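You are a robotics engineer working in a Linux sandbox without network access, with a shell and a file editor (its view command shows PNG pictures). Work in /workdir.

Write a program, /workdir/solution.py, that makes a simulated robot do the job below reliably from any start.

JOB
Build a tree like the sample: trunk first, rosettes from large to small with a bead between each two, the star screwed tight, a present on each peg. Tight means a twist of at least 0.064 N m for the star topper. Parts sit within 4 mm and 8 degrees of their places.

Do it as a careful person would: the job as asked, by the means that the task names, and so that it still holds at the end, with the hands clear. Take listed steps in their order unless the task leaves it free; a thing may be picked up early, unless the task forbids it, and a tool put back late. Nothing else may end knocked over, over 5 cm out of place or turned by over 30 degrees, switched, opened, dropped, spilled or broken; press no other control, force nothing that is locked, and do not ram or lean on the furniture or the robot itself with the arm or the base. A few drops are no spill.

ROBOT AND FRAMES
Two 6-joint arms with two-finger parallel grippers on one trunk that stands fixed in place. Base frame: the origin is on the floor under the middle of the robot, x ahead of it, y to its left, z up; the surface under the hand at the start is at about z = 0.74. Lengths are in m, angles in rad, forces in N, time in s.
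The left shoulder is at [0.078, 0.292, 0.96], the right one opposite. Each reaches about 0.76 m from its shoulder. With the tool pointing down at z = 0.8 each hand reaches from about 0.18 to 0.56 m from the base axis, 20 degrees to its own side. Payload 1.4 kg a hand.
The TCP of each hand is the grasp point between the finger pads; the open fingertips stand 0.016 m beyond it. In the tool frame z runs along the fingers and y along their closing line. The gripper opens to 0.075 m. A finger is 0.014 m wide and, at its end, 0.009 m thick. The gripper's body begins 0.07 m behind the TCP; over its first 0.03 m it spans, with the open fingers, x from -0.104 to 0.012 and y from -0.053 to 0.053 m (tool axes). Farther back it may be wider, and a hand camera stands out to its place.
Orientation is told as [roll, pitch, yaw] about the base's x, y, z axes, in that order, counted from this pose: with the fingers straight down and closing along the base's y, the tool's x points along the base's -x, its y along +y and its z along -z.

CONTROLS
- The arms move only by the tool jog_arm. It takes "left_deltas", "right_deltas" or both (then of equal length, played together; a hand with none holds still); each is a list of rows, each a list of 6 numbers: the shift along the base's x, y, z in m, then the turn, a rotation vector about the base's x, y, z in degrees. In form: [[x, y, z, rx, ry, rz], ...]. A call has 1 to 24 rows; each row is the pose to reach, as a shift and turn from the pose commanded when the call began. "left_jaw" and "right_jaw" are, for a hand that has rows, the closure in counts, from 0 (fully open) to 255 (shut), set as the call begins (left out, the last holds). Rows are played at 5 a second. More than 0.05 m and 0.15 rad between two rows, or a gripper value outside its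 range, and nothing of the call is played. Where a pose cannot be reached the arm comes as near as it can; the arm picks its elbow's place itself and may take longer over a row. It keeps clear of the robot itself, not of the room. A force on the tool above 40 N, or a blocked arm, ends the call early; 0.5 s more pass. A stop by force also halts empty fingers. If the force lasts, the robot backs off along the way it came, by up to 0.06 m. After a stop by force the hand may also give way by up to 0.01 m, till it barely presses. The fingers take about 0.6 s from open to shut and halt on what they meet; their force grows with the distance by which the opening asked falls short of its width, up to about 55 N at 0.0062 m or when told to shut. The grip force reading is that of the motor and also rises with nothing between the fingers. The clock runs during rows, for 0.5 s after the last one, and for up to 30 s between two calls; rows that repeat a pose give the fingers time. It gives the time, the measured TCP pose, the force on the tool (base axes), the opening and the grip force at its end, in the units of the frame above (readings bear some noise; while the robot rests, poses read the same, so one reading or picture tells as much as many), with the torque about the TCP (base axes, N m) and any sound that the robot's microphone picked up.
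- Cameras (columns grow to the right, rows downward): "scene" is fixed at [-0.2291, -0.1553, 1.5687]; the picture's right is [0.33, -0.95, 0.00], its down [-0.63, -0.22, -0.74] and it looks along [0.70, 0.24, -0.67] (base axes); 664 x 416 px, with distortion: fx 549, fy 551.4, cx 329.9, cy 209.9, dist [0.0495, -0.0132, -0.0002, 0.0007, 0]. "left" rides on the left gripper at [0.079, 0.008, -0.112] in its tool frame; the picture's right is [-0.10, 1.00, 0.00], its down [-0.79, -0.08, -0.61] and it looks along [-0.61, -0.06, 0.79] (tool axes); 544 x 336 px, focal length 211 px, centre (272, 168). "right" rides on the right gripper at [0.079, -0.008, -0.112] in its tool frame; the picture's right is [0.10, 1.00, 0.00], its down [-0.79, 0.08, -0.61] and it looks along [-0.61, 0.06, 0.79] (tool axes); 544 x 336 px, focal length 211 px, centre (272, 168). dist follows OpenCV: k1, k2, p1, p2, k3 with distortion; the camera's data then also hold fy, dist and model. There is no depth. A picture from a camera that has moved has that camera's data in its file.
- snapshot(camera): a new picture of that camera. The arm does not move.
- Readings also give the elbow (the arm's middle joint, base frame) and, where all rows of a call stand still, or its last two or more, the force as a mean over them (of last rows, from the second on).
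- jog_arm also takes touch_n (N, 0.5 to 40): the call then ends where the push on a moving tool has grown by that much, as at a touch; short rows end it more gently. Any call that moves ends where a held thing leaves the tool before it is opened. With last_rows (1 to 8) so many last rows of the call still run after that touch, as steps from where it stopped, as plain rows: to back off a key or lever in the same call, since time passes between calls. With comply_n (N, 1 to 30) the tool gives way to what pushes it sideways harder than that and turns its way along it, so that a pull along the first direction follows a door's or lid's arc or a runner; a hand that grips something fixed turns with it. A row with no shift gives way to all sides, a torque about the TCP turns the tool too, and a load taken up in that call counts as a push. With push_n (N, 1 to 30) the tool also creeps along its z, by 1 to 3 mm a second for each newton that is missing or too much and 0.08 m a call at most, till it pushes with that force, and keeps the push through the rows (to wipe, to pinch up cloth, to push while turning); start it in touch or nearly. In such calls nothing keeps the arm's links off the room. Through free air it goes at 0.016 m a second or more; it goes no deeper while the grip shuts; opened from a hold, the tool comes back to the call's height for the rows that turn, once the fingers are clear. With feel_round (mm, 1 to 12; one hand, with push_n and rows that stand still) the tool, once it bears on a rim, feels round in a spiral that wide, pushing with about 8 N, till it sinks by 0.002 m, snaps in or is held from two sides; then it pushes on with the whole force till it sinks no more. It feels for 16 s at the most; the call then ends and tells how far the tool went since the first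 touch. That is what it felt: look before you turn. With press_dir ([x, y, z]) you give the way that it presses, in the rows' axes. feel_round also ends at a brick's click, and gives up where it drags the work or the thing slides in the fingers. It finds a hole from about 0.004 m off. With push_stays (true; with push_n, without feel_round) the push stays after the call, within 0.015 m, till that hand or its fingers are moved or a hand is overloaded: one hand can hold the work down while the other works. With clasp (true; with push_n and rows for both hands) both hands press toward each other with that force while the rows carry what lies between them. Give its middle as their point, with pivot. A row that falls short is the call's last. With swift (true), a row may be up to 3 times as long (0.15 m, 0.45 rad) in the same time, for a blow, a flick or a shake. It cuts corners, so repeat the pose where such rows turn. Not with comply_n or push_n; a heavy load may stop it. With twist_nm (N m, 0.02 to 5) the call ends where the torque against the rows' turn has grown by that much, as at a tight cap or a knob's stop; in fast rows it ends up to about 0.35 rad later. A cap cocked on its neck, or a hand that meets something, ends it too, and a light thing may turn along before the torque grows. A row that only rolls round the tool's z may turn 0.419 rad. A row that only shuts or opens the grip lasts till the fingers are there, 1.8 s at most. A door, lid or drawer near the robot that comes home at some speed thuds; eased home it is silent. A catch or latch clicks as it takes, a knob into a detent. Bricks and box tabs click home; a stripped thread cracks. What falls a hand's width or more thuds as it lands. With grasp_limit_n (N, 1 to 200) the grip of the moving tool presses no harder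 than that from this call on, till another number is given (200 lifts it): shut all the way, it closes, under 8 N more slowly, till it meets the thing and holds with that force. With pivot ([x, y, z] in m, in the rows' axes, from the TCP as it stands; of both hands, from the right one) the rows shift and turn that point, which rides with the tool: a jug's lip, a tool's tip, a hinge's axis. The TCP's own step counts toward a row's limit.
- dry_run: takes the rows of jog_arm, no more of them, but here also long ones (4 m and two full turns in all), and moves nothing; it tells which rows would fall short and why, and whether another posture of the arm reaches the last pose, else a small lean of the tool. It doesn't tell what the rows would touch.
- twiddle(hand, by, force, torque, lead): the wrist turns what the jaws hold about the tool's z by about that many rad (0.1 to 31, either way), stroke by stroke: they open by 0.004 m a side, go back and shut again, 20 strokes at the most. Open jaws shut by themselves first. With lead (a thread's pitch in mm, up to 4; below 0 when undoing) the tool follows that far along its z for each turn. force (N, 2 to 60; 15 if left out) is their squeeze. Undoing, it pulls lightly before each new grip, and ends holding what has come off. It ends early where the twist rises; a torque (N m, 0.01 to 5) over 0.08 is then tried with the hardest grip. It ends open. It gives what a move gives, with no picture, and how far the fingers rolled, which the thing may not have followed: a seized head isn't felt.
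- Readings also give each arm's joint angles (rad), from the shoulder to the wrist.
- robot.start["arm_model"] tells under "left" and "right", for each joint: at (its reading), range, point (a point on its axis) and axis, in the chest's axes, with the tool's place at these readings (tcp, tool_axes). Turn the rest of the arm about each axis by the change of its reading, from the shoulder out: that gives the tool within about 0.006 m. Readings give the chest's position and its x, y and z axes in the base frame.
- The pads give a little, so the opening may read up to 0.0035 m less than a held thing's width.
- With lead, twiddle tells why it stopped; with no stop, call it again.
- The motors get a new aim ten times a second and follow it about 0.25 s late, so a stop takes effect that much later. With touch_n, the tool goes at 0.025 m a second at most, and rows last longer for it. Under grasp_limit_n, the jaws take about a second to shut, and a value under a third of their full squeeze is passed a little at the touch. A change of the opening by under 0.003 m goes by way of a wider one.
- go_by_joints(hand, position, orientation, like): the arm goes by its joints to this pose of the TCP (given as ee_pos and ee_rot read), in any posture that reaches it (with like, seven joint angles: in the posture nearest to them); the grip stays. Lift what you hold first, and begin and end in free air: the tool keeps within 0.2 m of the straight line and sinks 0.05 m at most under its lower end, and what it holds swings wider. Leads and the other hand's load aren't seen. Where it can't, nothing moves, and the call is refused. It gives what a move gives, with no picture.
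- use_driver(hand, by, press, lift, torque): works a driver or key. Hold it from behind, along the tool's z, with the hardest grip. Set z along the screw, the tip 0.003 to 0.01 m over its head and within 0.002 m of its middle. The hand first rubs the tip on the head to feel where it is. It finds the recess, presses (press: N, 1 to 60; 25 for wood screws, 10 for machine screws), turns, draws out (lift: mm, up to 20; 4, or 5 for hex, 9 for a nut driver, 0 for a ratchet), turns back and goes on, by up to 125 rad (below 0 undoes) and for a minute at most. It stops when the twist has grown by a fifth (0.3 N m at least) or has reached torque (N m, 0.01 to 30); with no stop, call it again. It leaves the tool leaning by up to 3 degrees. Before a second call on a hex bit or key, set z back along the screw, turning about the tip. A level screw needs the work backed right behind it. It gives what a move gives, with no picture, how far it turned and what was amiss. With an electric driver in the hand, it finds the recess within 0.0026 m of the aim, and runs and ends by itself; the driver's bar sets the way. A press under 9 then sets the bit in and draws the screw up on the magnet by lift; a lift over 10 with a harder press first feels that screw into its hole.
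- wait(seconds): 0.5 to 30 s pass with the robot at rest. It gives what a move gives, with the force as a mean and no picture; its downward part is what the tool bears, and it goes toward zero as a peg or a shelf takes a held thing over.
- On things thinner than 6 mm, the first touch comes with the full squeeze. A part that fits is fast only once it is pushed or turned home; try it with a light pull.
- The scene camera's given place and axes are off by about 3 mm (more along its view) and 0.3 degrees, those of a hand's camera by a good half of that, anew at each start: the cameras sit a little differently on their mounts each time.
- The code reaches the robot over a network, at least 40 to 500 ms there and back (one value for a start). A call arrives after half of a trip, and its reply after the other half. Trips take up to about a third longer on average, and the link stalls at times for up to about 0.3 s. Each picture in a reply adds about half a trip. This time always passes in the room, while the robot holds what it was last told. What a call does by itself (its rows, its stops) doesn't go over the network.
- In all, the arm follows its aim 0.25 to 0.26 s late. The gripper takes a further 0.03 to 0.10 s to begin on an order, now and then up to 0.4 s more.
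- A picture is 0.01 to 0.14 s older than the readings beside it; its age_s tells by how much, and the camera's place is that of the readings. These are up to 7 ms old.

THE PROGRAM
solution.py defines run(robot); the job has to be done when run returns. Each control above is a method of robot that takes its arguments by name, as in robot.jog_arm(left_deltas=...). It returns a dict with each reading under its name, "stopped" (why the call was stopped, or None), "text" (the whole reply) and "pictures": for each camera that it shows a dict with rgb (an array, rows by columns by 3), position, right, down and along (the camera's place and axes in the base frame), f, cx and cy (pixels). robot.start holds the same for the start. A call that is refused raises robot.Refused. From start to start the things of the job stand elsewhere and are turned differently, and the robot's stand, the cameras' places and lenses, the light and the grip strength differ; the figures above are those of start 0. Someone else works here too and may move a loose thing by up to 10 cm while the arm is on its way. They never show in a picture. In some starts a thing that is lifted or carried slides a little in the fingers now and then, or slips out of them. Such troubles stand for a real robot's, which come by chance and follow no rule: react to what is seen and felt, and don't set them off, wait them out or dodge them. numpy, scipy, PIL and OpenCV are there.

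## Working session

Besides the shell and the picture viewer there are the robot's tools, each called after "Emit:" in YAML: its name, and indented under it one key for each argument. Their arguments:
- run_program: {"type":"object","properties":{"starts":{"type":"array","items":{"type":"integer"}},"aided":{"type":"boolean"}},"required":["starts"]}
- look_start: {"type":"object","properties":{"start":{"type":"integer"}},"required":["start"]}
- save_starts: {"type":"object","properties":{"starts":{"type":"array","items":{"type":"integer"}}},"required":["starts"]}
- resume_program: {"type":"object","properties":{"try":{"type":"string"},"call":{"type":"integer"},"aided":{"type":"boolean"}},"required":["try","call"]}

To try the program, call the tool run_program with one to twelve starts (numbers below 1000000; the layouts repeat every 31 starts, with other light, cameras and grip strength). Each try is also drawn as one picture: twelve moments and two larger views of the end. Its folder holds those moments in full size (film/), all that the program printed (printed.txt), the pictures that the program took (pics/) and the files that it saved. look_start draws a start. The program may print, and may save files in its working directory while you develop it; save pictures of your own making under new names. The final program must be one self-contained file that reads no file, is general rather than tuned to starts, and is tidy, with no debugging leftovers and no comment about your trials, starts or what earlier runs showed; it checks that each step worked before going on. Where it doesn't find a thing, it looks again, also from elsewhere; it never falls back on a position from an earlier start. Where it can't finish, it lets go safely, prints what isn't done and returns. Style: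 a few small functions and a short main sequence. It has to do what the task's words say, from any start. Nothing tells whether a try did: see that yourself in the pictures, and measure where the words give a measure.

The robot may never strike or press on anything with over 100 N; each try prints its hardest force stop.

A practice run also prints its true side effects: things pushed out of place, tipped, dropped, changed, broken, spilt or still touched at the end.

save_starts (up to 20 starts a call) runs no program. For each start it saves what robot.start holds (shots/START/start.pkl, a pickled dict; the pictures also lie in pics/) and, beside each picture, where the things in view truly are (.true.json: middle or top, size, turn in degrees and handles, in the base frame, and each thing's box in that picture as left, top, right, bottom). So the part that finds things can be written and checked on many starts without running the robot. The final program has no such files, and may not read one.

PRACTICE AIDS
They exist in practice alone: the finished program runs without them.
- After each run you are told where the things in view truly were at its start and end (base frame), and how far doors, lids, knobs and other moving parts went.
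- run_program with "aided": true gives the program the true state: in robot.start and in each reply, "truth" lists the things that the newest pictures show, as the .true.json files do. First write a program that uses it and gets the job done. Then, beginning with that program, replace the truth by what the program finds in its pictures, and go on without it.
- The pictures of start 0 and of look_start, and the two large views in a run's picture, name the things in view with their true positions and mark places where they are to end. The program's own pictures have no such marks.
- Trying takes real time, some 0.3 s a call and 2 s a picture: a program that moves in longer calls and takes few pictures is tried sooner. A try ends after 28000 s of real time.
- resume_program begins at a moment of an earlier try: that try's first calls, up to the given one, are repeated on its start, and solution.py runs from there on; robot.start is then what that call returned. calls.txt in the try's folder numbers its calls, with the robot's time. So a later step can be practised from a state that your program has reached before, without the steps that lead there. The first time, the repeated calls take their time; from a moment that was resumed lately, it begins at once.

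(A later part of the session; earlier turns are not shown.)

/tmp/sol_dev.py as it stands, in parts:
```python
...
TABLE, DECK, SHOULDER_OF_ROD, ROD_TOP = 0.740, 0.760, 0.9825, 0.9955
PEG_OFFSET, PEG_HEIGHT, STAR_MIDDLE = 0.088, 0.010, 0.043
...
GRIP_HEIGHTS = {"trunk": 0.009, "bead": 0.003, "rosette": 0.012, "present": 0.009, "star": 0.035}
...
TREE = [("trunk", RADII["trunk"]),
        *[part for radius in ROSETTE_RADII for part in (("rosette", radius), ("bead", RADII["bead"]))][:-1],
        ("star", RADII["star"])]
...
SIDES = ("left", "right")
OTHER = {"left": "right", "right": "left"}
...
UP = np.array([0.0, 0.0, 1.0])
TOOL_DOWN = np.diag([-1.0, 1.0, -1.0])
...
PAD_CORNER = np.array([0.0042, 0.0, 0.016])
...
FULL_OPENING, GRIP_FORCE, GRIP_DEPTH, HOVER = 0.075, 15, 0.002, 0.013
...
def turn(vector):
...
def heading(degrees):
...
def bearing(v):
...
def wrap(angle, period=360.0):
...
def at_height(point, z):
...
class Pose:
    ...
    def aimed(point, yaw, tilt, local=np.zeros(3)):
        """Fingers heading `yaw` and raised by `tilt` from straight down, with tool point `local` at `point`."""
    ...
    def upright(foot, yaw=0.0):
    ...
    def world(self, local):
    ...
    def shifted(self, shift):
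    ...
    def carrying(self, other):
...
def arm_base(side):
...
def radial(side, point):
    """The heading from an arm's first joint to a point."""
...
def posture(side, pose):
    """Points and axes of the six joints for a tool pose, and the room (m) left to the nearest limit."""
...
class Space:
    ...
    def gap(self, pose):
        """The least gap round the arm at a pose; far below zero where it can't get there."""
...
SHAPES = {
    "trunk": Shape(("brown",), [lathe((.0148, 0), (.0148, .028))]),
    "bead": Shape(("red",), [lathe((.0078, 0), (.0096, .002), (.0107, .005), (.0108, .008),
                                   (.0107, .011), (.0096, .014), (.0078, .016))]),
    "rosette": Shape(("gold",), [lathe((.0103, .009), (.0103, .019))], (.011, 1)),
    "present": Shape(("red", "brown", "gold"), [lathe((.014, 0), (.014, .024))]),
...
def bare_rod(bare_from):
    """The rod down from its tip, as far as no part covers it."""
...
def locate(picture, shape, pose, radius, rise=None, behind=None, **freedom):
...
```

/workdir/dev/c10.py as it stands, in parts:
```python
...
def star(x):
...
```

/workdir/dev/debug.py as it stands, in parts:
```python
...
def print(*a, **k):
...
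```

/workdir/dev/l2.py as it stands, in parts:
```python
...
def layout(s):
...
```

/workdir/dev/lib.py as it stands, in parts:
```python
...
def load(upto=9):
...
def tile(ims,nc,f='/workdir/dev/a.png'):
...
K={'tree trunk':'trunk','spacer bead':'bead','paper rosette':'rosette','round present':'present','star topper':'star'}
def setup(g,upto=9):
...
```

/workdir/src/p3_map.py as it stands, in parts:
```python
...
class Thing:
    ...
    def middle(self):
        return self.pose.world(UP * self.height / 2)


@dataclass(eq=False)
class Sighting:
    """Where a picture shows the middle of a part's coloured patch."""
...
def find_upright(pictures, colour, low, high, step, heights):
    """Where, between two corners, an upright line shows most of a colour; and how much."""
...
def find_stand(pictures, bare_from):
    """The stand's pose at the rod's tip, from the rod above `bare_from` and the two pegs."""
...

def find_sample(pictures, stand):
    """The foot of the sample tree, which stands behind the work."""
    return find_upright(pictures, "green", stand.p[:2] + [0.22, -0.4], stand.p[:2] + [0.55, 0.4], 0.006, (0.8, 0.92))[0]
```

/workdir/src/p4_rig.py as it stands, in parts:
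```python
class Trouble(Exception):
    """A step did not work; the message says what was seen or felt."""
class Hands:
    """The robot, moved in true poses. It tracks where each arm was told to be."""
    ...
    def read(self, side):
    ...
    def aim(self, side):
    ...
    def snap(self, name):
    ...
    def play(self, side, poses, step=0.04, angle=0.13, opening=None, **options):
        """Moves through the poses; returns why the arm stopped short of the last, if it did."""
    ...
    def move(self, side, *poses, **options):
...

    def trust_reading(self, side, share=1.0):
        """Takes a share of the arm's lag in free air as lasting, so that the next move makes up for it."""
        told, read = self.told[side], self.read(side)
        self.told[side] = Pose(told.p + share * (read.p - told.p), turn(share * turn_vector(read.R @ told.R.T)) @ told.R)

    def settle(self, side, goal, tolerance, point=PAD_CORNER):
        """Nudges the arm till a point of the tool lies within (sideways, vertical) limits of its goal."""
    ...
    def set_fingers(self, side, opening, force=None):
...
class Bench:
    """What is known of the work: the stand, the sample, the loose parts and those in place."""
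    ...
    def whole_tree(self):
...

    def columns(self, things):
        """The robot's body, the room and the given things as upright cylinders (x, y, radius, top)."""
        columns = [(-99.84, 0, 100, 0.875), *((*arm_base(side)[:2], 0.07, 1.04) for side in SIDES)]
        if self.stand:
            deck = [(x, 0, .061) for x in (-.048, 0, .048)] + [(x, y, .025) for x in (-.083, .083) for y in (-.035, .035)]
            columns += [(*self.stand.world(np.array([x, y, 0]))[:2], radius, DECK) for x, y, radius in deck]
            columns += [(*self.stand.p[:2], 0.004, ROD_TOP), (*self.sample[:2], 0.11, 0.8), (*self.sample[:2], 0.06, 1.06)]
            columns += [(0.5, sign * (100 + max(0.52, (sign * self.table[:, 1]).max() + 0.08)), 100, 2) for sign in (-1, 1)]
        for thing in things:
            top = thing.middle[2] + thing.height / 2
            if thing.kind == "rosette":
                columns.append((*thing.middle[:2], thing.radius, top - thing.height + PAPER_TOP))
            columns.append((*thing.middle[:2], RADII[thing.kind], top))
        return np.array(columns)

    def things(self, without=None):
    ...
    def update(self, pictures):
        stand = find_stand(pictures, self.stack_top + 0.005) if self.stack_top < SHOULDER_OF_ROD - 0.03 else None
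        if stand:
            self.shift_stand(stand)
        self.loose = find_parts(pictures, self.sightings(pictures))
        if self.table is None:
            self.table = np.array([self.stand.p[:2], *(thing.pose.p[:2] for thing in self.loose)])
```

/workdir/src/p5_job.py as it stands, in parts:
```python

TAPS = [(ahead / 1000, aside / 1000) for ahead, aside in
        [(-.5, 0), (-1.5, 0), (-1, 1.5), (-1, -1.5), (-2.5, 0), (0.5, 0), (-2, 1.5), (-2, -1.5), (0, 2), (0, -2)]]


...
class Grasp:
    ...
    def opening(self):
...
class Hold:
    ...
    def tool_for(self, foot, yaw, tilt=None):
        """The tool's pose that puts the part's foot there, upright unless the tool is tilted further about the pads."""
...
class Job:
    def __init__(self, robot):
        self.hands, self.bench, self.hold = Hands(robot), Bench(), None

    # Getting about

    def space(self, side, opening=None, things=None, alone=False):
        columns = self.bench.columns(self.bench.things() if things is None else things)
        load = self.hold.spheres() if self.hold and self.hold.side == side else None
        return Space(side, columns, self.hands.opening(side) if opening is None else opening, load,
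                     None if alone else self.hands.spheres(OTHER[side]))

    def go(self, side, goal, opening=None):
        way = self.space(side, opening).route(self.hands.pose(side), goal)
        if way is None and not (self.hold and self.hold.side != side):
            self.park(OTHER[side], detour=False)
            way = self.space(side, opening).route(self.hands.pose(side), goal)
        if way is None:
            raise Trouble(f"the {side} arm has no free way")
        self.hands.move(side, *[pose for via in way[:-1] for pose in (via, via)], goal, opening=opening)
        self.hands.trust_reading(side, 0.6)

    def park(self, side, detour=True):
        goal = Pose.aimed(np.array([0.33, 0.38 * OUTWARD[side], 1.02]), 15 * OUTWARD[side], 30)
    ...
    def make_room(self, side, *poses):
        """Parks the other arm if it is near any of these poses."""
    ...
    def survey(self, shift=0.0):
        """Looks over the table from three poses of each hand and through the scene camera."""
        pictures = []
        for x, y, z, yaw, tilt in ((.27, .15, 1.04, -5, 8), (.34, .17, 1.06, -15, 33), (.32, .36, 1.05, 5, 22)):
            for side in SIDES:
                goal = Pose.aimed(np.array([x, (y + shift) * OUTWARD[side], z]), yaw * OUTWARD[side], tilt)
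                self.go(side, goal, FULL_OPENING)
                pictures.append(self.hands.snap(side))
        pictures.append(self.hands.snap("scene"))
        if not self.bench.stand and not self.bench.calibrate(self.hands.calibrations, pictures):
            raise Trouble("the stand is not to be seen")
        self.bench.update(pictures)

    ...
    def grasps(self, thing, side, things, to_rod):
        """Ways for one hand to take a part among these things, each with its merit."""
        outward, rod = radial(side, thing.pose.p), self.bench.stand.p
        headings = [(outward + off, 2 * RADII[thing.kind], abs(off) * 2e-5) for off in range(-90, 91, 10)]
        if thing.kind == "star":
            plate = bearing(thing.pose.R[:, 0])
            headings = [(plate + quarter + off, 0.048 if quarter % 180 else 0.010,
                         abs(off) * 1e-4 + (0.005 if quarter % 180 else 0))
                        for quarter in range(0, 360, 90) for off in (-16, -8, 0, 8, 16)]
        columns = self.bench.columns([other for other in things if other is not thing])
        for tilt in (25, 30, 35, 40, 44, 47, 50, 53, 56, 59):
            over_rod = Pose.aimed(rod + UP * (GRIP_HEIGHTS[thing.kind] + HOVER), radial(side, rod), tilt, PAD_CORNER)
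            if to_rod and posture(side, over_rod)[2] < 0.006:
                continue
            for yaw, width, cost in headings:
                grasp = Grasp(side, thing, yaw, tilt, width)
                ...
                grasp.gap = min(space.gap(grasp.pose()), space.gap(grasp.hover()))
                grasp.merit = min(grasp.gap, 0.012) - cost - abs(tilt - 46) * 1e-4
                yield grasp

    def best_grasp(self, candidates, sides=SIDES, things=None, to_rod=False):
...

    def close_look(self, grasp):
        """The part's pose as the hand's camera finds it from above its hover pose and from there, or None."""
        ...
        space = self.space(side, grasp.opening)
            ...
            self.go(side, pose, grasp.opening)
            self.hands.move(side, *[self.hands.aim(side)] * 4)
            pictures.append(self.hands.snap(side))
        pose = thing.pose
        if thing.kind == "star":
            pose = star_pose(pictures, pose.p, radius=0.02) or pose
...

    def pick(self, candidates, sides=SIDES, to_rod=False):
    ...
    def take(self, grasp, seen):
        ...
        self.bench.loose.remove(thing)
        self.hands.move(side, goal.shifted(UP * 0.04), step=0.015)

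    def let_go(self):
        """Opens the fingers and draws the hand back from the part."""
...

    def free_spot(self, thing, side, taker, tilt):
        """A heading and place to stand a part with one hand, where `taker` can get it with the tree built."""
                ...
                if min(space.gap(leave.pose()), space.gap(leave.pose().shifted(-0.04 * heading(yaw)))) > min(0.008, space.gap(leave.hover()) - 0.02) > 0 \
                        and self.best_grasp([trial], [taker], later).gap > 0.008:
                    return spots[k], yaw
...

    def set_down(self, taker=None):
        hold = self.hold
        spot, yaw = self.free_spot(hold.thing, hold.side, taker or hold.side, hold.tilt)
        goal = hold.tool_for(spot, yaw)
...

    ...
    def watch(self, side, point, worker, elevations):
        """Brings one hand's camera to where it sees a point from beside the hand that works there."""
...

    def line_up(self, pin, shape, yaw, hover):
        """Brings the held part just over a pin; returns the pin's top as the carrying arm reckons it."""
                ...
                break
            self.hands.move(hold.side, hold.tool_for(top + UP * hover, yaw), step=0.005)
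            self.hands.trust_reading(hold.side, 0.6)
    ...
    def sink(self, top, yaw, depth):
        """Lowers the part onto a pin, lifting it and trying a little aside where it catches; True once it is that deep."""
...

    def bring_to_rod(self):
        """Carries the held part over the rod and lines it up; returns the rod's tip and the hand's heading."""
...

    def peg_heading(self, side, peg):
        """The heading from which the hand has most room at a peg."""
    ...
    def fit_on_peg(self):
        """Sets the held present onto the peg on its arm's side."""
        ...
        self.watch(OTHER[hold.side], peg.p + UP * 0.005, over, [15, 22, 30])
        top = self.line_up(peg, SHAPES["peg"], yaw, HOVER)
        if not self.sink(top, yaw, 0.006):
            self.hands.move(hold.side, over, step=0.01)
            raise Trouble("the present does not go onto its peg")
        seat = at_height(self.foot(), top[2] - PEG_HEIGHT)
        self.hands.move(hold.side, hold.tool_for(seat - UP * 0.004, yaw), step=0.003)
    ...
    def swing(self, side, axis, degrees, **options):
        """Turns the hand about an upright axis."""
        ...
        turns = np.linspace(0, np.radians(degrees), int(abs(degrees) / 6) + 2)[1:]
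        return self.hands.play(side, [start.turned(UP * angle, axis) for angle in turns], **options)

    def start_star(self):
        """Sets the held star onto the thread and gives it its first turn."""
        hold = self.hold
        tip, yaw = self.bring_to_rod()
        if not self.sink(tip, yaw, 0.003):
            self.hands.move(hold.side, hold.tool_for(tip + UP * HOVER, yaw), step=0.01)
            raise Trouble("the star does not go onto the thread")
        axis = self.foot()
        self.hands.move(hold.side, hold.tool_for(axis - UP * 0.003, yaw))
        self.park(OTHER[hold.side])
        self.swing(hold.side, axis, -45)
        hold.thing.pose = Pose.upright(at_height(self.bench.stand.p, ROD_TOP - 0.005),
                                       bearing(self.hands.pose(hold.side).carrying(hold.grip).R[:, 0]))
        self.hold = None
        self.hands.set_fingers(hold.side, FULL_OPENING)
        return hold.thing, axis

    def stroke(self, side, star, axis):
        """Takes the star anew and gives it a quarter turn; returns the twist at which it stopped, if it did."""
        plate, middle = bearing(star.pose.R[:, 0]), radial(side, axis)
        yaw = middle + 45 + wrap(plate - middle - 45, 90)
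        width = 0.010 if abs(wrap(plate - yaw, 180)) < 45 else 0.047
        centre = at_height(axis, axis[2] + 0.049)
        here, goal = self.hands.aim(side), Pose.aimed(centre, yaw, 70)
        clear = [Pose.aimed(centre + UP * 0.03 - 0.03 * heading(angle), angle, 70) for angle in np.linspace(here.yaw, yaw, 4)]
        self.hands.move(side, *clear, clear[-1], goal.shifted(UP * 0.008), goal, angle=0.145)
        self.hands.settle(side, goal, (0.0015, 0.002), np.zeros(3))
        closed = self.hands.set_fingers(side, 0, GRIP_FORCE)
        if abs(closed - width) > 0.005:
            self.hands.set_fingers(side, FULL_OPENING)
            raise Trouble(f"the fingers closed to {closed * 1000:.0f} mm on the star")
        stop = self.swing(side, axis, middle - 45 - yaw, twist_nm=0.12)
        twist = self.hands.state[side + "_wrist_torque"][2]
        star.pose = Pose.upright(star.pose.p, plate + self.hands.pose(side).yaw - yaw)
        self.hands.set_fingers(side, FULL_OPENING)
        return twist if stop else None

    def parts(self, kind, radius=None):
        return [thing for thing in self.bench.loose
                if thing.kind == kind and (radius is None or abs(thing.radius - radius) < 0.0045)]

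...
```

View /workdir/start0/pics/000_scene.png

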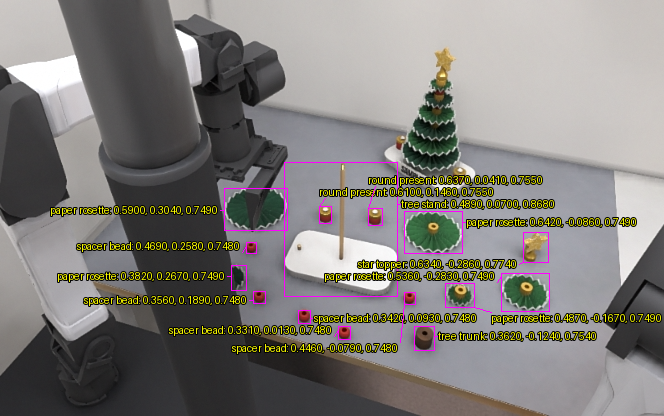

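```bash
cd /workdir && cp -r src src_ctx3 && python - <<'EOF'
import re
p='src/p4_rig.py'; s=open(p).read()
s=s.replace('''    def trust_reading(self, side, share=1.0):''','''    def rest(self, side):
        self.move(side, *[self.aim(side)] * 3)

    def trust_reading(self, side, share=1.0):''')
s=s.replace('''        stand = find_stand(pictures, self.stack_top + 0.005) if self.stack_top < SHOULDER_OF_ROD - 0.03 else None
        if stand:''','''        bare = self.stack_top < SHOULDER_OF_ROD - 0.03
        stand = find_stand(pictures, self.stack_top + 0.005) if bare else stand_from_pegs(pictures, self.stand)
        if stand:''')
open(p,'w').write(s)
p='src/p3_map.py'; s=open(p).read()
s=s.replace('''def find_sample(''','''def stand_from_pegs(pictures, stand):
    """The stand's pose from its two pegs, which are sought near where they were."""
    feet = [stand.world(np.array([sign * PEG_OFFSET, 0, 0]))[:2] for sign in (-1, 1)]
    (first, score), (second, other) = (
        find_upright(pictures, "wood", foot - 0.03, foot + 0.03, 0.001, (DECK + 0.002, DECK + 0.009)) for foot in feet)
    if min(score, other) < 0.8 or abs(np.linalg.norm(second - first) - 2 * PEG_OFFSET) > 0.008:
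        return None
    return Pose.upright(at_height((first + second) / 2, ROD_TOP), bearing(second - first))


def find_sample(''')
open(p,'w').write(s)

p='src/p5_job.py'; s=open(p).read()
s=s.replace('''TAPS = [(ahead / 1000, aside / 1000) for ahead, aside in
        [(-.5, 0), (-1.5, 0), (-1, 1.5), (-1, -1.5), (-2.5, 0), (0.5, 0), (-2, 1.5), (-2, -1.5), (0, 2), (0, -2)]]
''','''TAPS = np.array([(-0.5, 0), (-1.5, 0), (-1, 1.5), (-1, -1.5), (0.7, 0), (-2.5, 0)]) / 1000
''')
s=s.replace('''        self.hands.trust_reading(side, 0.6)

    def park(''','''        self.hands.rest(side)
        self.hands.trust_reading(side, 0.6)

    def park(''')
s=s.replace('''            self.hands.move(side, *[self.hands.aim(side)] * 4)
''','')
s=s.replace('''                self.go(side, goal, FULL_OPENING)
                pictures''','''                self.go(side, goal, None if self.holds(side) else FULL_OPENING)
                pictures''')
s=s.replace('''    # Getting about
''','''    def holds(self, side):
        return self.hold is not None and self.hold.side == side

    # Getting about
''')
s=s.replace("if self.hold and self.hold.side == side else None","if self.holds(side) else None")
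s=s.replace("not (self.hold and self.hold.side != side):","not self.holds(OTHER[side]):")
s=s.replace('''            if to_rod and posture(side, over_rod)[2] < 0.006:
                continue
''','''            room = posture(side, over_rod)[2] if to_rod else 1.0
            if room < 0.006:
                continue
''')
s=s.replace('''                grasp.merit = min(grasp.gap, 0.012) - cost - abs(tilt - 46) * 1e-4
''','''                stretch = 0.04 - min(room, 0.02) - min(posture(side, grasp.hover())[2], 0.02)
                grasp.merit = min(grasp.gap, 0.012) - cost - abs(tilt - 46) * 1e-4 - 0.15 * stretch
''')
a=s.index("    def bring_to_rod(self):"); b=s.index("    def peg_heading(")
s=s[:a]+'''    def enter(self, pin, shape, yaw, depth):
        """Lines the held part up and sinks it onto a pin, looking anew where it won't go; returns the pin's top."""
        for _ in range(3):
            top = self.line_up(pin, shape, yaw)
            if self.sink(top, yaw, depth):
                return top
            self.hands.move(self.hold.side, self.hold.tool_for(top + UP * HOVER, yaw), step=0.004)
            self.hands.trust_reading(self.hold.side, 0.6)
        raise Trouble(f"the {self.hold.thing.kind} does not go onto its pin")

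    def onto_rod(self, depth):
        """Carries the held part to the rod and sinks it that deep; returns the rod's tip and the hand's heading."""
        hold, tip = self.hold, self.bench.stand.p
        yaw = radial(hold.side, tip)
        over = hold.tool_for(tip + UP * HOVER, yaw)
        self.make_room(hold.side, over)
        self.go(hold.side, over.shifted(UP * 0.012))
        self.hands.move(hold.side, over, step=0.006)
        self.watch(OTHER[hold.side], tip + UP * 0.01, over, [4])
        return self.enter(self.bench.stand, bare_rod(self.bench.stack_top), yaw, depth), yaw

    def thread(self):
        """Slips the held part onto the rod and guides it down onto the stack."""
        hold, seat = self.hold, self.bench.stack_top
        tip, yaw = self.onto_rod(min(0.02, ROD_TOP - seat - 0.008))
        tilt = max(hold.tilt, 59) if ROD_TOP - seat > 0.085 else hold.tilt
        space = self.space(hold.side, things=self.bench.things())
        space.load, start, way = None, self.foot()[2], []
        for z in np.arange(seat + 0.003 + tip[2] - ROD_TOP, start, 0.008)[::-1]:
            pose = hold.tool_for(at_height(tip, z), yaw, np.interp(start - z, (0, 0.05), (hold.tilt, tilt)))
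            if start - z > 0.06 and space.gap(pose) < 0.001:
                break
            way.append(pose)
        self.hands.play(hold.side, way)
        self.let_go()
        self.check_seat(hold, Pose.upright(at_height(tip, seat + tip[2] - ROD_TOP)))
        hold.thing.pose = Pose.upright(at_height(self.bench.stand.p, seat))
        self.bench.tree.append(hold.thing)

    def check_seat(self, hold, seat):
        self.hands.rest(hold.side)
        fit = locate(self.hands.snap(hold.side), SHAPES[hold.thing.kind], seat, 0.012)
        if fit.support < 0.35 or np.linalg.norm(fit.pose.p - seat.p) > 0.007:
            print(f"the {hold.thing.kind} does not sit in its place", fit.support, fit.pose.p - seat.p)

'''+s[b:]
s=s.replace("def line_up(self, pin, shape, yaw, hover):","def line_up(self, pin, shape, yaw):").replace("top + UP * hover, yaw), step=0.005","top + UP * HOVER, yaw), step=0.005")
s=s.replace('''        top = self.line_up(peg, SHAPES["peg"], yaw, HOVER)
        if not self.sink(top, yaw, 0.006):
            self.hands.move(hold.side, over, step=0.01)
            raise Trouble("the present does not go onto its peg")
''','''        top = self.enter(peg, SHAPES["peg"], yaw, 0.006)
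''')
a=s.index("    def start_star(self):")
s=s[:a]+'''    def start_star(self):
        """Sets the held star onto the thread and gives it its first turn."""
        hold = self.hold
        self.onto_rod(0.003)
        axis, yaw = self.foot(), self.hands.aim(hold.side).yaw
        self.hands.move(hold.side, hold.tool_for(axis - UP * 0.003, yaw))
        self.park(OTHER[hold.side])
        self.swing(hold.side, axis, -45)
        hold.thing.pose = Pose.upright(at_height(self.bench.stand.p, ROD_TOP - 0.005),
                                       bearing(self.hands.pose(hold.side).carrying(hold.grip).R[:, 0]))
        self.bench.tree.append(hold.thing)
        self.hold, self.screwing = None, (hold.side, axis)
        self.hands.set_fingers(hold.side, FULL_OPENING)

    def stroke(self, side, star, axis):
        """Takes the star anew and gives it a quarter turn; True if the twist stopped it."""
        plate, middle = bearing(star.pose.R[:, 0]), radial(side, axis)
        yaw = middle + 45 + wrap(plate - middle - 45, 90)
        centre = at_height(axis, axis[2] + 0.049)
        here, goal = self.hands.aim(side), Pose.aimed(centre, yaw, 70)
        clear = [Pose.aimed(centre + UP * 0.03 - 0.03 * heading(angle), angle, 70) for angle in np.linspace(here.yaw, yaw, 4)]
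        self.hands.move(side, *clear, clear[-1], goal.shifted(UP * 0.008), goal, angle=0.145)
        self.hands.settle(side, goal, (0.0015, 0.002), np.zeros(3))
        width = self.hands.set_fingers(side, 0, GRIP_FORCE)
        if width < 0.005:
            self.hands.set_fingers(side, FULL_OPENING)
            raise Trouble("the fingers did not meet the star")
        stop = self.swing(side, axis, middle - 45 - yaw, twist_nm=0.12)
        star.pose = Pose.upright(star.pose.p, self.hands.pose(side).yaw + (90 if width > 0.03 else 0))
        self.hands.set_fingers(side, FULL_OPENING)
        return stop is not None and "torque" in stop

    def screw_star(self):
        """Turns the star down till two strokes in a row end on the twist."""
        if len(self.bench.tree) < len(TREE):
            self.fetch("star", to_rod=True)
            self.start_star()
        (side, axis), star, stops = self.screwing, self.bench.tree[-1], 0
        for turned in range(40):
            stops = stops + 1 if self.stroke(side, star, axis - UP * min(turned * 0.00025, 0.006)) else 0
            if stops == 2:
                here = self.hands.aim(side)
                self.hands.move(side, here.shifted(UP * 0.03 - 0.04 * heading(here.yaw)), step=0.015)
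                return self.survey()
        raise Trouble("the star turns without getting tight")

    # The steps of the job

    def parts(self, kind, radius=None):
        return [thing for thing in self.bench.loose
                if thing.kind == kind and (radius is None or abs(thing.radius - radius) < 0.0045)]

    def fetch(self, kind, radius=None, sides=SIDES, to_rod=False):
        if not self.hold:
            self.pick(self.parts(kind, radius), sides, to_rod)

    def bring_forward(self):
        """Moves the parts that the tree would put out of reach."""
        if self.hold:
            self.set_down()
        for thing in list(self.bench.loose):
            if self.best_grasp([thing], things=self.bench.whole_tree()[:-1], to_rod=thing.kind != "present").gap < 0.004:
                self.pick([thing])
                self.set_down()

    def stack(self, kind, radius):
        self.fetch(kind, radius, to_rod=True)
        self.thread()

    def give_present(self):
        """Puts a present on a free peg, passing it across the table if only the other hand can get it."""
        sides = [side for side in SIDES if side not in self.bench.presents]
        presents = sorted(self.parts("present"), key=lambda thing: -thing.pose.p[1])
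        if not self.hold:
            pairs = zip(presents, sides) if len(presents) == len(sides) else itertools.product(presents, sides)
            grasp = max((self.best_grasp([thing], [side]) for thing, side in pairs), key=lambda g: g.merit, default=None)
            self.pick(*(([grasp.thing], [grasp.side]) if grasp and grasp.gap > 0.003 else (presents, SIDES)))
        if self.hold.side not in sides:
            present = self.hold.thing
            self.set_down(sides)
            self.pick([present], sides)
        self.fit_on_peg()

    def recover(self, count):
        """Gets back to a known state after the `count`-th trouble of a step."""
        if self.hold and self.hands.opening(self.hold.side) < self.hold.width - 0.005:
            self.hold = None
        self.survey(0.03 * (count % 3))
        if self.hold and count % 2 == 0:
            self.set_down()

    def attempt(self, step):
        for count in range(6):
            try:
                if count:
                    self.recover(count)
                step()
                return True
            except Trouble as trouble:
                print(f"Trouble: {trouble}.")
        return False

    def withdraw(self):
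        if self.hold:
            self.set_down()
        for side in SIDES:
            self.park(side)


def run(robot):
    job = Job(robot)
    steps = [("finding the work", job.survey), ("making room for the tree", job.bring_forward),
             *((f"the {kind} ({radius * 2000:.0f} mm)", functools.partial(job.stack, kind, radius)) for kind, radius in TREE[:-1]),
             ("the star", job.screw_star), ("the first present", job.give_present), ("the second present", job.give_present)]
    while steps and job.attempt(steps[0][1]):
        del steps[0]
    job.attempt(job.withdraw)
    print("Not done: " + ", ".join(name for name, _ in steps) if steps else "The tree is built.")
'''
s=s.replace("self.hands, self.bench, self.hold = Hands(robot), Bench(), None","self.hands, self.bench = Hands(robot), Bench()\n        self.hold = self.screwing = None")
s=s.replace("def set_down(self, taker=None):","def set_down(self, takers=SIDES):").replace("hold.side, taker or hold.side, hold.tilt)","hold.side, takers, hold.tilt)")
s=s.replace("def free_spot(self, thing, side, taker, tilt):","def free_spot(self, thing, side, takers, tilt):").replace("self.best_grasp([trial], [taker], later).gap > 0.008","self.best_grasp([trial], takers, later, thing.kind != \"present\").gap > 0.008")
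open(p,'w').write(s)
EOF
cat > dev/sim.py <<'EOF'
"offline kinematic run of the job on saved layouts (no pictures): checks planning and clearances"
import sys; sys.path.insert(0,'/workdir/dev')
from lib import *
from l2 import layout
import time
G=load(); globals().update(G); M=sys.modules['sol']
class Fake:
    Refused=RuntimeError
    def __init__(s,start): s.start={k:v for k,v in start.items() if k!='pictures'}; s.st=dict(s.start); s.t=0; s.job=None; s.worst={}; s.calls=0
    def jog_arm(s,**k):
        side='left' if 'left_deltas' in k else 'right'; rows=k[side+'_deltas']; J=s.job; told=J.hands.told[side]
        s.t+=len(rows)*.2+.8; s.calls+=1; s.st=dict(s.st,stopped=None)
        if side+'_jaw' in k:
            w=.075*(1-k[side+'_jaw']/255); s.st[side+'_gripper_width']=max(w,s.width) if w==0 else w
        f=sys._getframe(2); names=[]
        while f: names.append(f.f_code.co_name); f=f.f_back
        name=[n for n in names if n not in('move','play','settle','rest','set_fingers','swing')][0]
        for r in rows:
            P=Pose(told.p+r[:3],turn(np.radians(r[3:]))@told.R)
            near=[t for t in J.bench.things() if not(np.linalg.norm(t.middle-P.p)<.045 and name in('take','let_go','set_down')) and not(t.kind=='star' and name in('stroke','start_star','screw_star'))]
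            sp=J.space(side,things=near)
            if name not in('go','park'): sp.load=None
            if name in('thread','sink','let_go','check_seat','stroke','start_star','line_up','enter','screw_star'): sp.columns=sp.columns[sp.columns[:,2]!=.004]
            g=sp.gap(P)
            if g<s.worst.get(name,(1,))[0]: s.worst[name]=(g,len(J.bench.tree))
        s.st[side+'_ee_pos']=P.p.tolist(); s.st[side+'_ee_rot']=Rotation.from_matrix(P.R@TOOL_DOWN.T).as_euler('xyz').tolist()
        if 'twist_nm' in k:
            s.strokes=getattr(s,'strokes',0)+1
            if s.strokes>4: s.st['stopped']='the torque grew'
        return s.st
def simulate(n,verbose=False):
    T=layout(n); R=Fake(pickle.load(open(f'/workdir/shots/{n}/start.pkl','rb'))); notes=[]
    class J(Job):
        def __init__(s,r): super().__init__(r); R.job=s; s.hands.snap=lambda name:None; s.bench.update=lambda p:None; s.bench.calibrate=s.cal
        def cal(s,*a):
            st=[t for t in T if t['name']=='tree stand'][0]; B=s.bench; B.stand=Pose.upright(at_height(st['centre'],ROD_TOP),st['yaw'])
            sm=[t for t in T if t['name']=='sample tree']; B.sample=np.array(sm[0]['centre']) if sm else B.stand.p+[.33,0,0]
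            B.loose=[Thing(K[t['name']],Pose.upright(at_height(t['centre'],TABLE),t['yaw']),t['size'][0]/2) for t in T if t['name'] in K]
            B.table=np.array([B.stand.p[:2],*(t.pose.p[:2] for t in B.loose)]); return True
        def close_look(s,g,*a):
            for P in s.look_poses(g): s.go(g.side,P,g.opening)
            return g.thing.pose
        def take(s,g,seen):
            R.width=g.width
            if g.gap<.004 or verbose or posture(g.side,g.hover())[2]<.01: notes.append('%s:%s%+.0f/%d g%.0f r%.0f'%(g.thing.kind[:4],g.side[0],wrap(g.yaw-radial(g.side,seen.p)),g.tilt,g.gap*1e3,posture(g.side,g.hover())[2]*1e3))
            return super().take(g,seen)
        def offset_from(s,pin,*a): return s.foot()-pin.p
        def check_seat(s,*a): pass
        def set_down(s,*a):
            t=s.hold.thing; p=t.pose.p; super().set_down(*a); notes.append('MOVE@%d %s %s->%s'%(len(s.bench.tree),t.kind,p[:2].round(2),t.pose.p[:2].round(2)))
    M.Job=J; out=[]; M.print=lambda *a:out.append(' '.join(map(str,a))[:70]); t0=time.time()
    try: M.run(R)
    except Exception:
        import traceback; out.append(traceback.format_exc()[-700:])
    print(n,'%.0fs cpu %.0f'%(R.t,time.time()-t0),[o for o in dict.fromkeys(out) if 'built' not in o],notes,{k:'%.0f@%d'%(v[0]*1e3,v[1]) for k,v in R.worst.items() if v[0]<-.001},flush=True)
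if __name__=='__main__':
    ns=[int(a) for a in sys.argv[1:]] or range(31)
    from multiprocessing import Pool
    with Pool(2) as p: p.map(simulate,ns,1)
EOF
python - <<'EOF'
p='/workdir/src/p5_job.py'; s=open(p).read()
old=s[s.index("    def close_look(self, grasp):"):s.index("        pose = thing.pose\n")]
new='''    def look_poses(self, grasp):
        """A pose from which the hand's camera looks down on the part, and the hover pose."""
        hover, foot, space = grasp.hover(), grasp.thing.pose.p, self.space(grasp.side, grasp.opening)
        highs = [hover.turned(hover.R[:, 1] * np.radians(angle), foot).shifted(UP * up - heading(grasp.yaw) * back)
                 for angle, up, back in ((22, .02, .01), (18, .03, .03), (10, .05, .04), (0, .06, .03), (0, .03, .02))]
        return max(highs, key=lambda high: min(space.gap(high), 0.012)), hover

    def close_look(self, grasp):
        """The part's pose as the hand's camera finds it on the way to its hover pose, or None."""
        side, thing, pictures = grasp.side, grasp.thing, []
        for pose in self.look_poses(grasp):
            self.go(side, pose, grasp.opening)
            pictures.append(self.hands.snap(side))
'''
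s=s.replace(old,new); open(p,'w').write(s)
EOF
cd /workdir && export OMP_NUM_THREADS=1 && timeout 550 python dev/sim.py 0 1 2 3
```

```text
0 676s cpu 38 [] [] {'start_star': '-109@12'}
1 732s cpu 47 [] ['pres:r+20/44 g4 r23', 'MOVE@0 present [ 0.67 -0.06]->[0.58 0.08]', 'MOVE@0 present [ 0.65 -0.12]->[ 0.66 -0.18]'] {}
2 740s cpu 44 ['Trouble: the part is not to be seen.', 'Not done: the second present'] [] {}
3 669s cpu 38 [] [] {}
```

```bash
cd /workdir && export OMP_NUM_THREADS=1 && timeout 575 python dev/sim.py $(seq 4 20); python - <<'EOF'
import sys; sys.path.insert(0,'dev')
from l2 import *
import collections
for s in range(31):
    c=collections.Counter(K[t['name']] for t in layout(s) if t['name'] in K)
    if sum(c.values())!=15: print(s,dict(c))
EOF
```

```text
5 119s cpu 22 ['Trouble: no hand can get at the part.', 'Not done: making room for the tree, the trunk (30 mm), the rosette (14'] [] {}
4 672s cpu 32 [] [] {}
7 719s cpu 44 [] ['MOVE@13 present [0.57 0.12]->[ 0.4  -0.28]'] {'start_star': '-101@12'}
6 224s cpu 86 ['Trouble: there is no free place on the table.', 'Not done: making room for the tree, the trunk (30 mm), the rosette (14'] [] {}
8 682s cpu 46 [] [] {}
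10 683s cpu 56 [] [] {}
9 717s cpu 81 [] ['MOVE@13 present [0.66 0.07]->[ 0.48 -0.24]'] {'start_star': '-112@12'}
11 655s cpu 35 [] [] {}
12 671s cpu 37 [] [] {'start_star': '-110@12'}
14 685s cpu 31 [] [] {'go': '-4@13'}
13 726s cpu 46 [] ['MOVE@0 present [ 0.67 -0.05]->[ 0.42 -0.3 ]', 'MOVE@0 present [ 0.65 -0.14]->[0.54 0.18]'] {}
15 689s cpu 49 [] [] {'go': '-11@13'}
16 681s cpu 49 [] [] {}
18 118s cpu 32 ['Trouble: no hand can get at the part.', 'Not done: making room for the tree, the trunk (30 mm), the rosette (14'] [] {}
17 668s cpu 43 [] [] {}
19 732s cpu 54 [] ['MOVE@0 present [ 0.66 -0.06]->[ 0.64 -0.2 ]', 'MOVE@13 present [ 0.66 -0.14]->[0.52 0.22]'] {}
20 673s cpu 47 [] [] {}
2 {'trunk': 1, 'rosette': 6, 'bead': 5, 'present': 1, 'star': 1}
```

```bash
cd /workdir && export OMP_NUM_THREADS=1 && (timeout 400 python dev/sim.py $(seq 21 30)); python - <<'EOF'
import sys; sys.path.insert(0,'dev')
from l2 import *
import matplotlib; matplotlib.use('Agg')
EOF
```

```text
21 734s cpu 53 [] ['MOVE@0 present [ 0.66 -0.03]->[0.66 0.02]', 'MOVE@0 present [ 0.66 -0.09]->[ 0.56 -0.38]'] {'go': '-101@10', 'onto_rod': '-99@10'}
22 720s cpu 54 [] ['MOVE@0 present [ 0.63 -0.08]->[0.52 0.12]', 'MOVE@13 present [0.64 0.01]->[0.42 0.28]'] {'go': '-7@13'}
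23 715s cpu 42 [] ['MOVE@0 present [ 0.64 -0.11]->[0.54 0.06]', 'MOVE@13 present [ 0.64 -0.05]->[0.42 0.24]'] {'take': '-97@13'}
24 714s cpu 42 [] ['MOVE@0 present [ 0.65 -0.08]->[0.58 0.08]'] {}
26 683s cpu 32 [] [] {}
25 710s cpu 34 [] ['MOVE@0 present [ 0.68 -0.05]->[ 0.46 -0.14]'] {'go': '-18@13'}
27 692s cpu 38 [] [] {'take': '-97@11', 'start_star': '-106@12'}
28 728s cpu 43 [] ['MOVE@0 present [ 0.61 -0.13]->[ 0.64 -0.2 ]', 'MOVE@13 present [ 0.67 -0.09]->[0.42 0.26]'] {'go': '-97@11'}
29 710s cpu 44 [] ['MOVE@0 present [ 0.62 -0.07]->[0.54 0.06]'] {'go': '-101@1', 'onto_rod': '-99@1'}
30 698s cpu 48 [] ['MOVE@0 present [0.65 0.01]->[ 0.64 -0.02]'] {}Traceback (most recent call last):
  File "<stdin>", line 3, in <module>
ModuleNotFoundError: No module named 'matplotlib'
```

```bash
cd /workdir && cat > dev/lay2.py <<'EOF'
import sys; sys.path.insert(0,'/workdir/dev')
from l2 import *
ims=[]
for s in map(int,sys.argv[1:]):
    im=np.full((420,760,3),255,np.uint8); f=lambda p:(int(380-p[1]*650),int(420-(p[0]-.2)*650))
    for side in SIDES:
        for r in(.6,.65,.7): cv2.circle(im,f(arm_base(side)),int(r*650),(220,220,220),1)
    for t in layout(s):
        c=t['centre']
        if t['name'] in K:
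            k=K[t['name']]; cv2.circle(im,f(c),int(t['size'][0]/2*650),dict(trunk=(0,60,120),bead=(0,0,255),rosette=(0,140,0),present=(200,0,200),star=(0,200,220))[k],2)
            if k in('present','star') or c[0]>.62: cv2.putText(im,'%.2f,%.2f'%tuple(c[:2]),f(c),0,.4,(0,0,0))
            if k=='star': d=heading(t['yaw'])*.03; cv2.line(im,f(np.array(c)+d),f(np.array(c)-d),(0,0,0))
        elif t['name']=='tree stand':
            P=Pose.upright(c,t['yaw']); cv2.polylines(im,[np.array([f(P.world(np.array([x*.1075,y*.06,0]))) for x,y in((1,1),(1,-1),(-1,-1),(-1,1))])],True,(0,0,0)); cv2.circle(im,f(c),45,(150,220,150),1); cv2.putText(im,'%.2f,%.2f'%tuple(c[:2]),f(c),0,.4,(0,0,0))
        elif t['name']=='sample tree': cv2.circle(im,f(c),60,(0,0,0),1)
    cv2.putText(im,str(s),(5,25),0,.8,(0,0,0)); ims.append(im)
tile(ims,2)
EOF
python dev/lay2.py 5 6 18 1
```

```text
(no output)
```

View /workdir/dev/a.png

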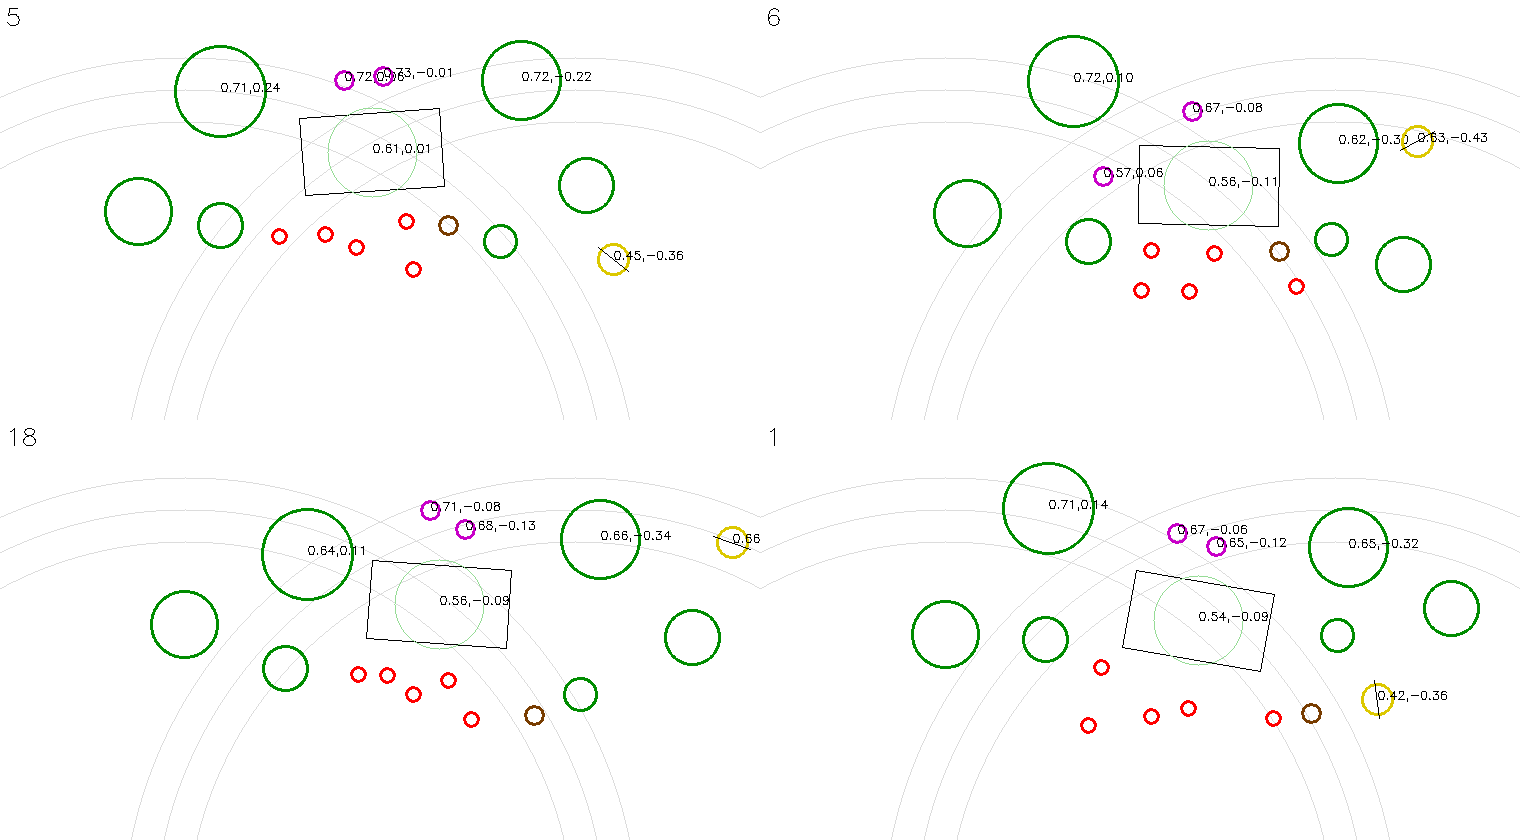

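```bash
cd /workdir && python - <<'EOF'
p='src/p5_job.py'; s=open(p).read()
s=s.replace("for off in range(-90, 91, 10)]\n        if thing.kind","for off in sorted(range(-90, 91, 10), key=abs)]\n        if thing.kind")
s=s.replace("for tilt in (25, 30, 35, 40, 44, 47, 50, 53, 56, 59):","for tilt in (47, 44, 50, 40, 53, 35, 56, 30, 59, 25):")
s=s.replace("rod + UP * (GRIP_HEIGHTS[thing.kind] + HOVER), radial","rod + UP * (GRIP_HEIGHTS[thing.kind] + HOVER + 0.01), radial")
s=s.replace("            if room < 0.006:\n","            if room < 0.005:\n")
s=s.replace('''    def look_poses(''','''    def in_reach(self, thing, things, sides=SIDES, gap=0.004):
        return any(grasp.gap > gap for side in sides for grasp in self.grasps(thing, side, things, thing.kind != "present"))

    def look_poses(''')
s=s.replace('''self.best_grasp([trial], takers, later, thing.kind != "present").gap > 0.008''','''self.in_reach(trial, later, takers, 0.008)''')
s=s.replace("self.hands.move(side, goal.shifted(UP * 0.04), step=0.015)","self.hands.move(side, goal.shifted(UP * 0.015), grasp.hover(), step=0.015)")
old=s[s.index("    def bring_forward(self):"):s.index("    def give_present(self):")]
new='''    def bring_forward(self):
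        """Moves the parts that the growing tree would put out of reach, as far as they can be had yet."""
        bench = self.bench
        for _ in range(3):
            hidden = [thing for thing in bench.loose
                      if not self.in_reach(thing, bench.tree_before(thing)) and self.in_reach(thing, bench.things(), gap=0)]
            if not hidden:
                return
            self.pick(hidden)
            self.set_down()

    def stack(self, kind, radius):
        if self.hold and not self.hold.thing.matches(kind, radius):
            self.set_down()
        if not self.hold:
            self.bring_forward()
        self.fetch(kind, radius, to_rod=True)
        self.thread()

'''
s=s.replace(old,new)
s=s.replace('''        return [thing for thing in self.bench.loose
                if thing.kind == kind and (radius is None or abs(thing.radius - radius) < 0.0045)]''','''        return [thing for thing in self.bench.loose if thing.matches(kind, radius)]''')
s=s.replace('("finding the work", job.survey), ("making room for the tree", job.bring_forward),','("finding the work", job.survey),')
s=s.replace('''        return self.hands.play(side, [start.turned(UP * angle, axis) for angle in turns], **options)''','''        way = itertools.takewhile(lambda pose: posture(side, pose)[2] > 0.003, (start.turned(UP * angle, axis) for angle in turns))
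        return self.hands.play(side, way, **options)''')
open(p,'w').write(s)
p='src/p3_map.py'; s=open(p).read()
s=s.replace('''        return self.pose.world(UP * self.height / 2)
''','''        return self.pose.world(UP * self.height / 2)

    def matches(self, kind, radius=None):
        return self.kind == kind and (radius is None or abs(self.radius - radius) < 0.0045)
''')
open(p,'w').write(s)
p='src/p4_rig.py'; s=open(p).read()
s=s.replace('''    def columns(self, things):''','''    def tree_before(self, thing):
        """The tree as it will stand when a part's last turn has come."""
        tree = self.whole_tree()
        return tree[:max((k for k, part in enumerate(TREE) if thing.matches(*part)), default=len(TREE))]

    def columns(self, things):''')
open(p,'w').write(s)
p='dev/sim.py'; s=open(p).read()
s=s.replace("s.worst[name]=(g,len(J.bench.tree))","s.worst[name]=(g,len(J.bench.tree)); s.info[name]=(side,P.p.round(3).tolist(),round(P.yaw),round(P.tilt),names[3:6],'alone %.3f'%J.space(side,alone=True).gap(P))").replace("s.worst={};","s.worst={}; s.info={};").replace("%(v[0]*1e3,v[1]) for","%(v[0]*1e3,v[1])+str(R.info[k]) for")
open(p,'w').write(s)
EOF
export OMP_NUM_THREADS=1 && timeout 575 python dev/sim.py 5 6 18 25 15 21 27 29 28 23
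python - <<'EOF'
import sys; sys.path.insert(0,'/workdir/dev')
from lib import *; setup(globals())
for h in(.009,.02):
  print(h,[(t,round(max(r for r in np.arange(.5,.8,.001) if posture('left',Pose.aimed(np.array([.06+r,.3,.74+h]),0,t,PAD_CORNER))[2]>.001),3)) for t in(40,45,50,55,60,65,70,75,80)])
EOF
```

```text
6 243s cpu 123 ['Trouble: there is no free place on the table.', 'Not done: the trunk (30 mm), the rosette (140 mm), the bead (22 mm), t'] ['MOVE@0 rosette [0.52 0.26]->[0.52 0.22]'] {}
5 224s cpu 154 ['Trouble: there is no free place on the table.', 'Not done: the trunk (30 mm), the rosette (140 mm), the bead (22 mm), t'] [] {}
25 714s cpu 66 [] ['MOVE@0 present [ 0.68 -0.05]->[ 0.46 -0.14]'] {'go': "-18@13('left', [0.27, 0.15, 1.04], -5, 8, ['survey', 'screw_star', 'attempt'], 'alone 0.131')"}
15 692s cpu 63 [] [] {'go': "-11@13('left', [0.27, 0.15, 1.04], -5, 8, ['screw_star', 'attempt', 'run'], 'alone 0.131')"}
18 242s cpu 163 ['Trouble: there is no free place on the table.', 'Not done: the trunk (30 mm), the rosette (140 mm), the bead (22 mm), t'] ['MOVE@0 rosette [0.64 0.11]->[0.6  0.12]'] {}
27 693s cpu 57 [] [] {}
21 736s cpu 74 [] ['MOVE@0 present [ 0.66 -0.03]->[0.66 0.02]', 'MOVE@0 present [ 0.66 -0.09]->[ 0.56 -0.38]'] {}
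29 710s cpu 70 [] ['MOVE@0 present [ 0.62 -0.07]->[0.54 0.06]'] {}
28 756s cpu 76 [] ['MOVE@0 present [ 0.61 -0.13]->[ 0.64 -0.2 ]', 'MOVE@13 present [ 0.67 -0.09]->[0.42 0.26]'] {'go': "-97@11('right', [0.512, -0.075, 1.048], 26, 30, ['thread', 'stack', 'attempt'], 'alone -0.097')"}
23 720s cpu 62 [] ['MOVE@0 present [ 0.64 -0.11]->[0.54 0.06]', 'MOVE@13 present [ 0.64 -0.05]->[0.42 0.24]'] {}
0.009 [(40, np.float64(0.662)), (45, np.float64(0.682)), (50, np.float64(0.7)), (55, np.float64(0.716)), (60, np.float64(0.731)), (65, np.float64(0.743)), (70, np.float64(0.753)), (75, np.float64(0.76)), (80, np.float64(0.764))]
0.02 [(40, np.float64(0.662)), (45, np.float64(0.681)), (50, np.float64(0.7)), (55, np.float64(0.717)), (60, np.float64(0.731)), (65, np.float64(0.744)), (70, np.float64(0.754)), (75, np.float64(0.762)), (80, np.float64(0.767))]
```

```bash
cd /workdir && cat > dev/p2.py <<'EOF'
import sys; sys.path.insert(0,'/workdir/dev')
from sim import *
def mk(n):
    T=layout(n); R=Fake(pickle.load(open(f'/workdir/shots/{n}/start.pkl','rb'))); J=Job(R); B=J.bench; R.job=J
    st=[t for t in T if t['name']=='tree stand'][0]; B.stand=Pose.upright(at_height(st['centre'],ROD_TOP),st['yaw'])
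    sm=[t for t in T if t['name']=='sample tree']; B.sample=np.array(sm[0]['centre']) if sm else B.stand.p+[.33,0,0]
    B.loose=[Thing(K[t['name']],Pose.upright(at_height(t['centre'],TABLE),t['yaw']),t['size'][0]/2) for t in T if t['name'] in K]
    B.table=np.array([B.stand.p[:2],*(t.pose.p[:2] for t in B.loose)]); return J
def f(g): return '-' if g is None else '%s%+.0f/%d g%.0f r%.0f'%(g.side[0],wrap(g.yaw-radial(g.side,g.thing.pose.p)),g.tilt,g.gap*1e3,posture(g.side,g.pose())[2]*1e3)
if __name__=='__main__':
  for n in map(int,sys.argv[1:]):
    J=mk(n); B=J.bench
    for t in B.loose:
        tr=t.kind!='present'
        a=J.best_grasp([t],to_rod=tr); b=J.best_grasp([t],things=[],to_rod=tr); c=J.best_grasp([t],things=B.tree_before(t),to_rod=tr); d=J.best_grasp([t])
        if min(x.gap if x else -1 for x in(a,b,c))<.004: print(n,t.kind,t.radius,t.pose.p[:2],'now',f(a),'| bare',f(b),'| tree',f(c),'| any',f(d))
EOF
OMP_NUM_THREADS=1 python dev/p2.py 5 6 18
```

```text
5 rosette 0.061 [ 0.723 -0.218] now r+0/56 g0 r51 | bare r+0/56 g0 r51 | tree r+0/56 g0 r51 | any r+0/47 g25 r20
5 rosette 0.043 [ 0.561 -0.317] now r-20/56 g0 r137 | bare r+0/56 g0 r123 | tree r+0/56 g0 r123 | any r+0/44 g13 r176
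5 present 0.014 [0.722 0.055] now l-10/56 g-6 r10 | bare l-10/56 g-6 r10 | tree l+0/53 g-17 r3 | any l-10/56 g-6 r10
5 present 0.014 [ 0.729 -0.005] now r+0/59 g-104 r-4 | bare r+0/59 g-104 r-4 | tree r+0/59 g-104 r-4 | any r+0/59 g-104 r-4
6 rosette 0.07 [0.721 0.103] now l+0/56 g0 r29 | bare l+0/56 g0 r29 | tree l+0/56 g0 r29 | any l+0/50 g17 r10
6 rosette 0.052 [0.518 0.265] now l+0/56 g0 r105 | bare l+0/56 g0 r105 | tree l+0/56 g0 r105 | any l+0/47 g25 r156
6 present 0.014 [ 0.674 -0.08 ] now r+30/44 g10 r6 | bare r+30/44 g10 r6 | tree r+30/47 g-17 r16 | any r+30/44 g10 r6
18 rosette 0.07 [0.639 0.111] now r-10/56 g0 r6 | bare r-10/56 g0 r6 | tree r-10/56 g0 r6 | any l+0/47 g14 r79
18 rosette 0.052 [0.532 0.301] now l+0/56 g0 r111 | bare l+0/56 g0 r111 | tree l+0/56 g0 r111 | any l+0/47 g25 r160
18 present 0.014 [ 0.707 -0.077] now r+0/50 g-6 r15 | bare r+0/50 g-6 r15 | tree r+20/50 g-16 r5 | any r+0/50 g-6 r15
18 present 0.014 [ 0.678 -0.132] now r+20/44 g15 r28 | bare r+20/44 g15 r28 | tree r+50/53 g0 r4 | any r+20/44 g15 r28
```

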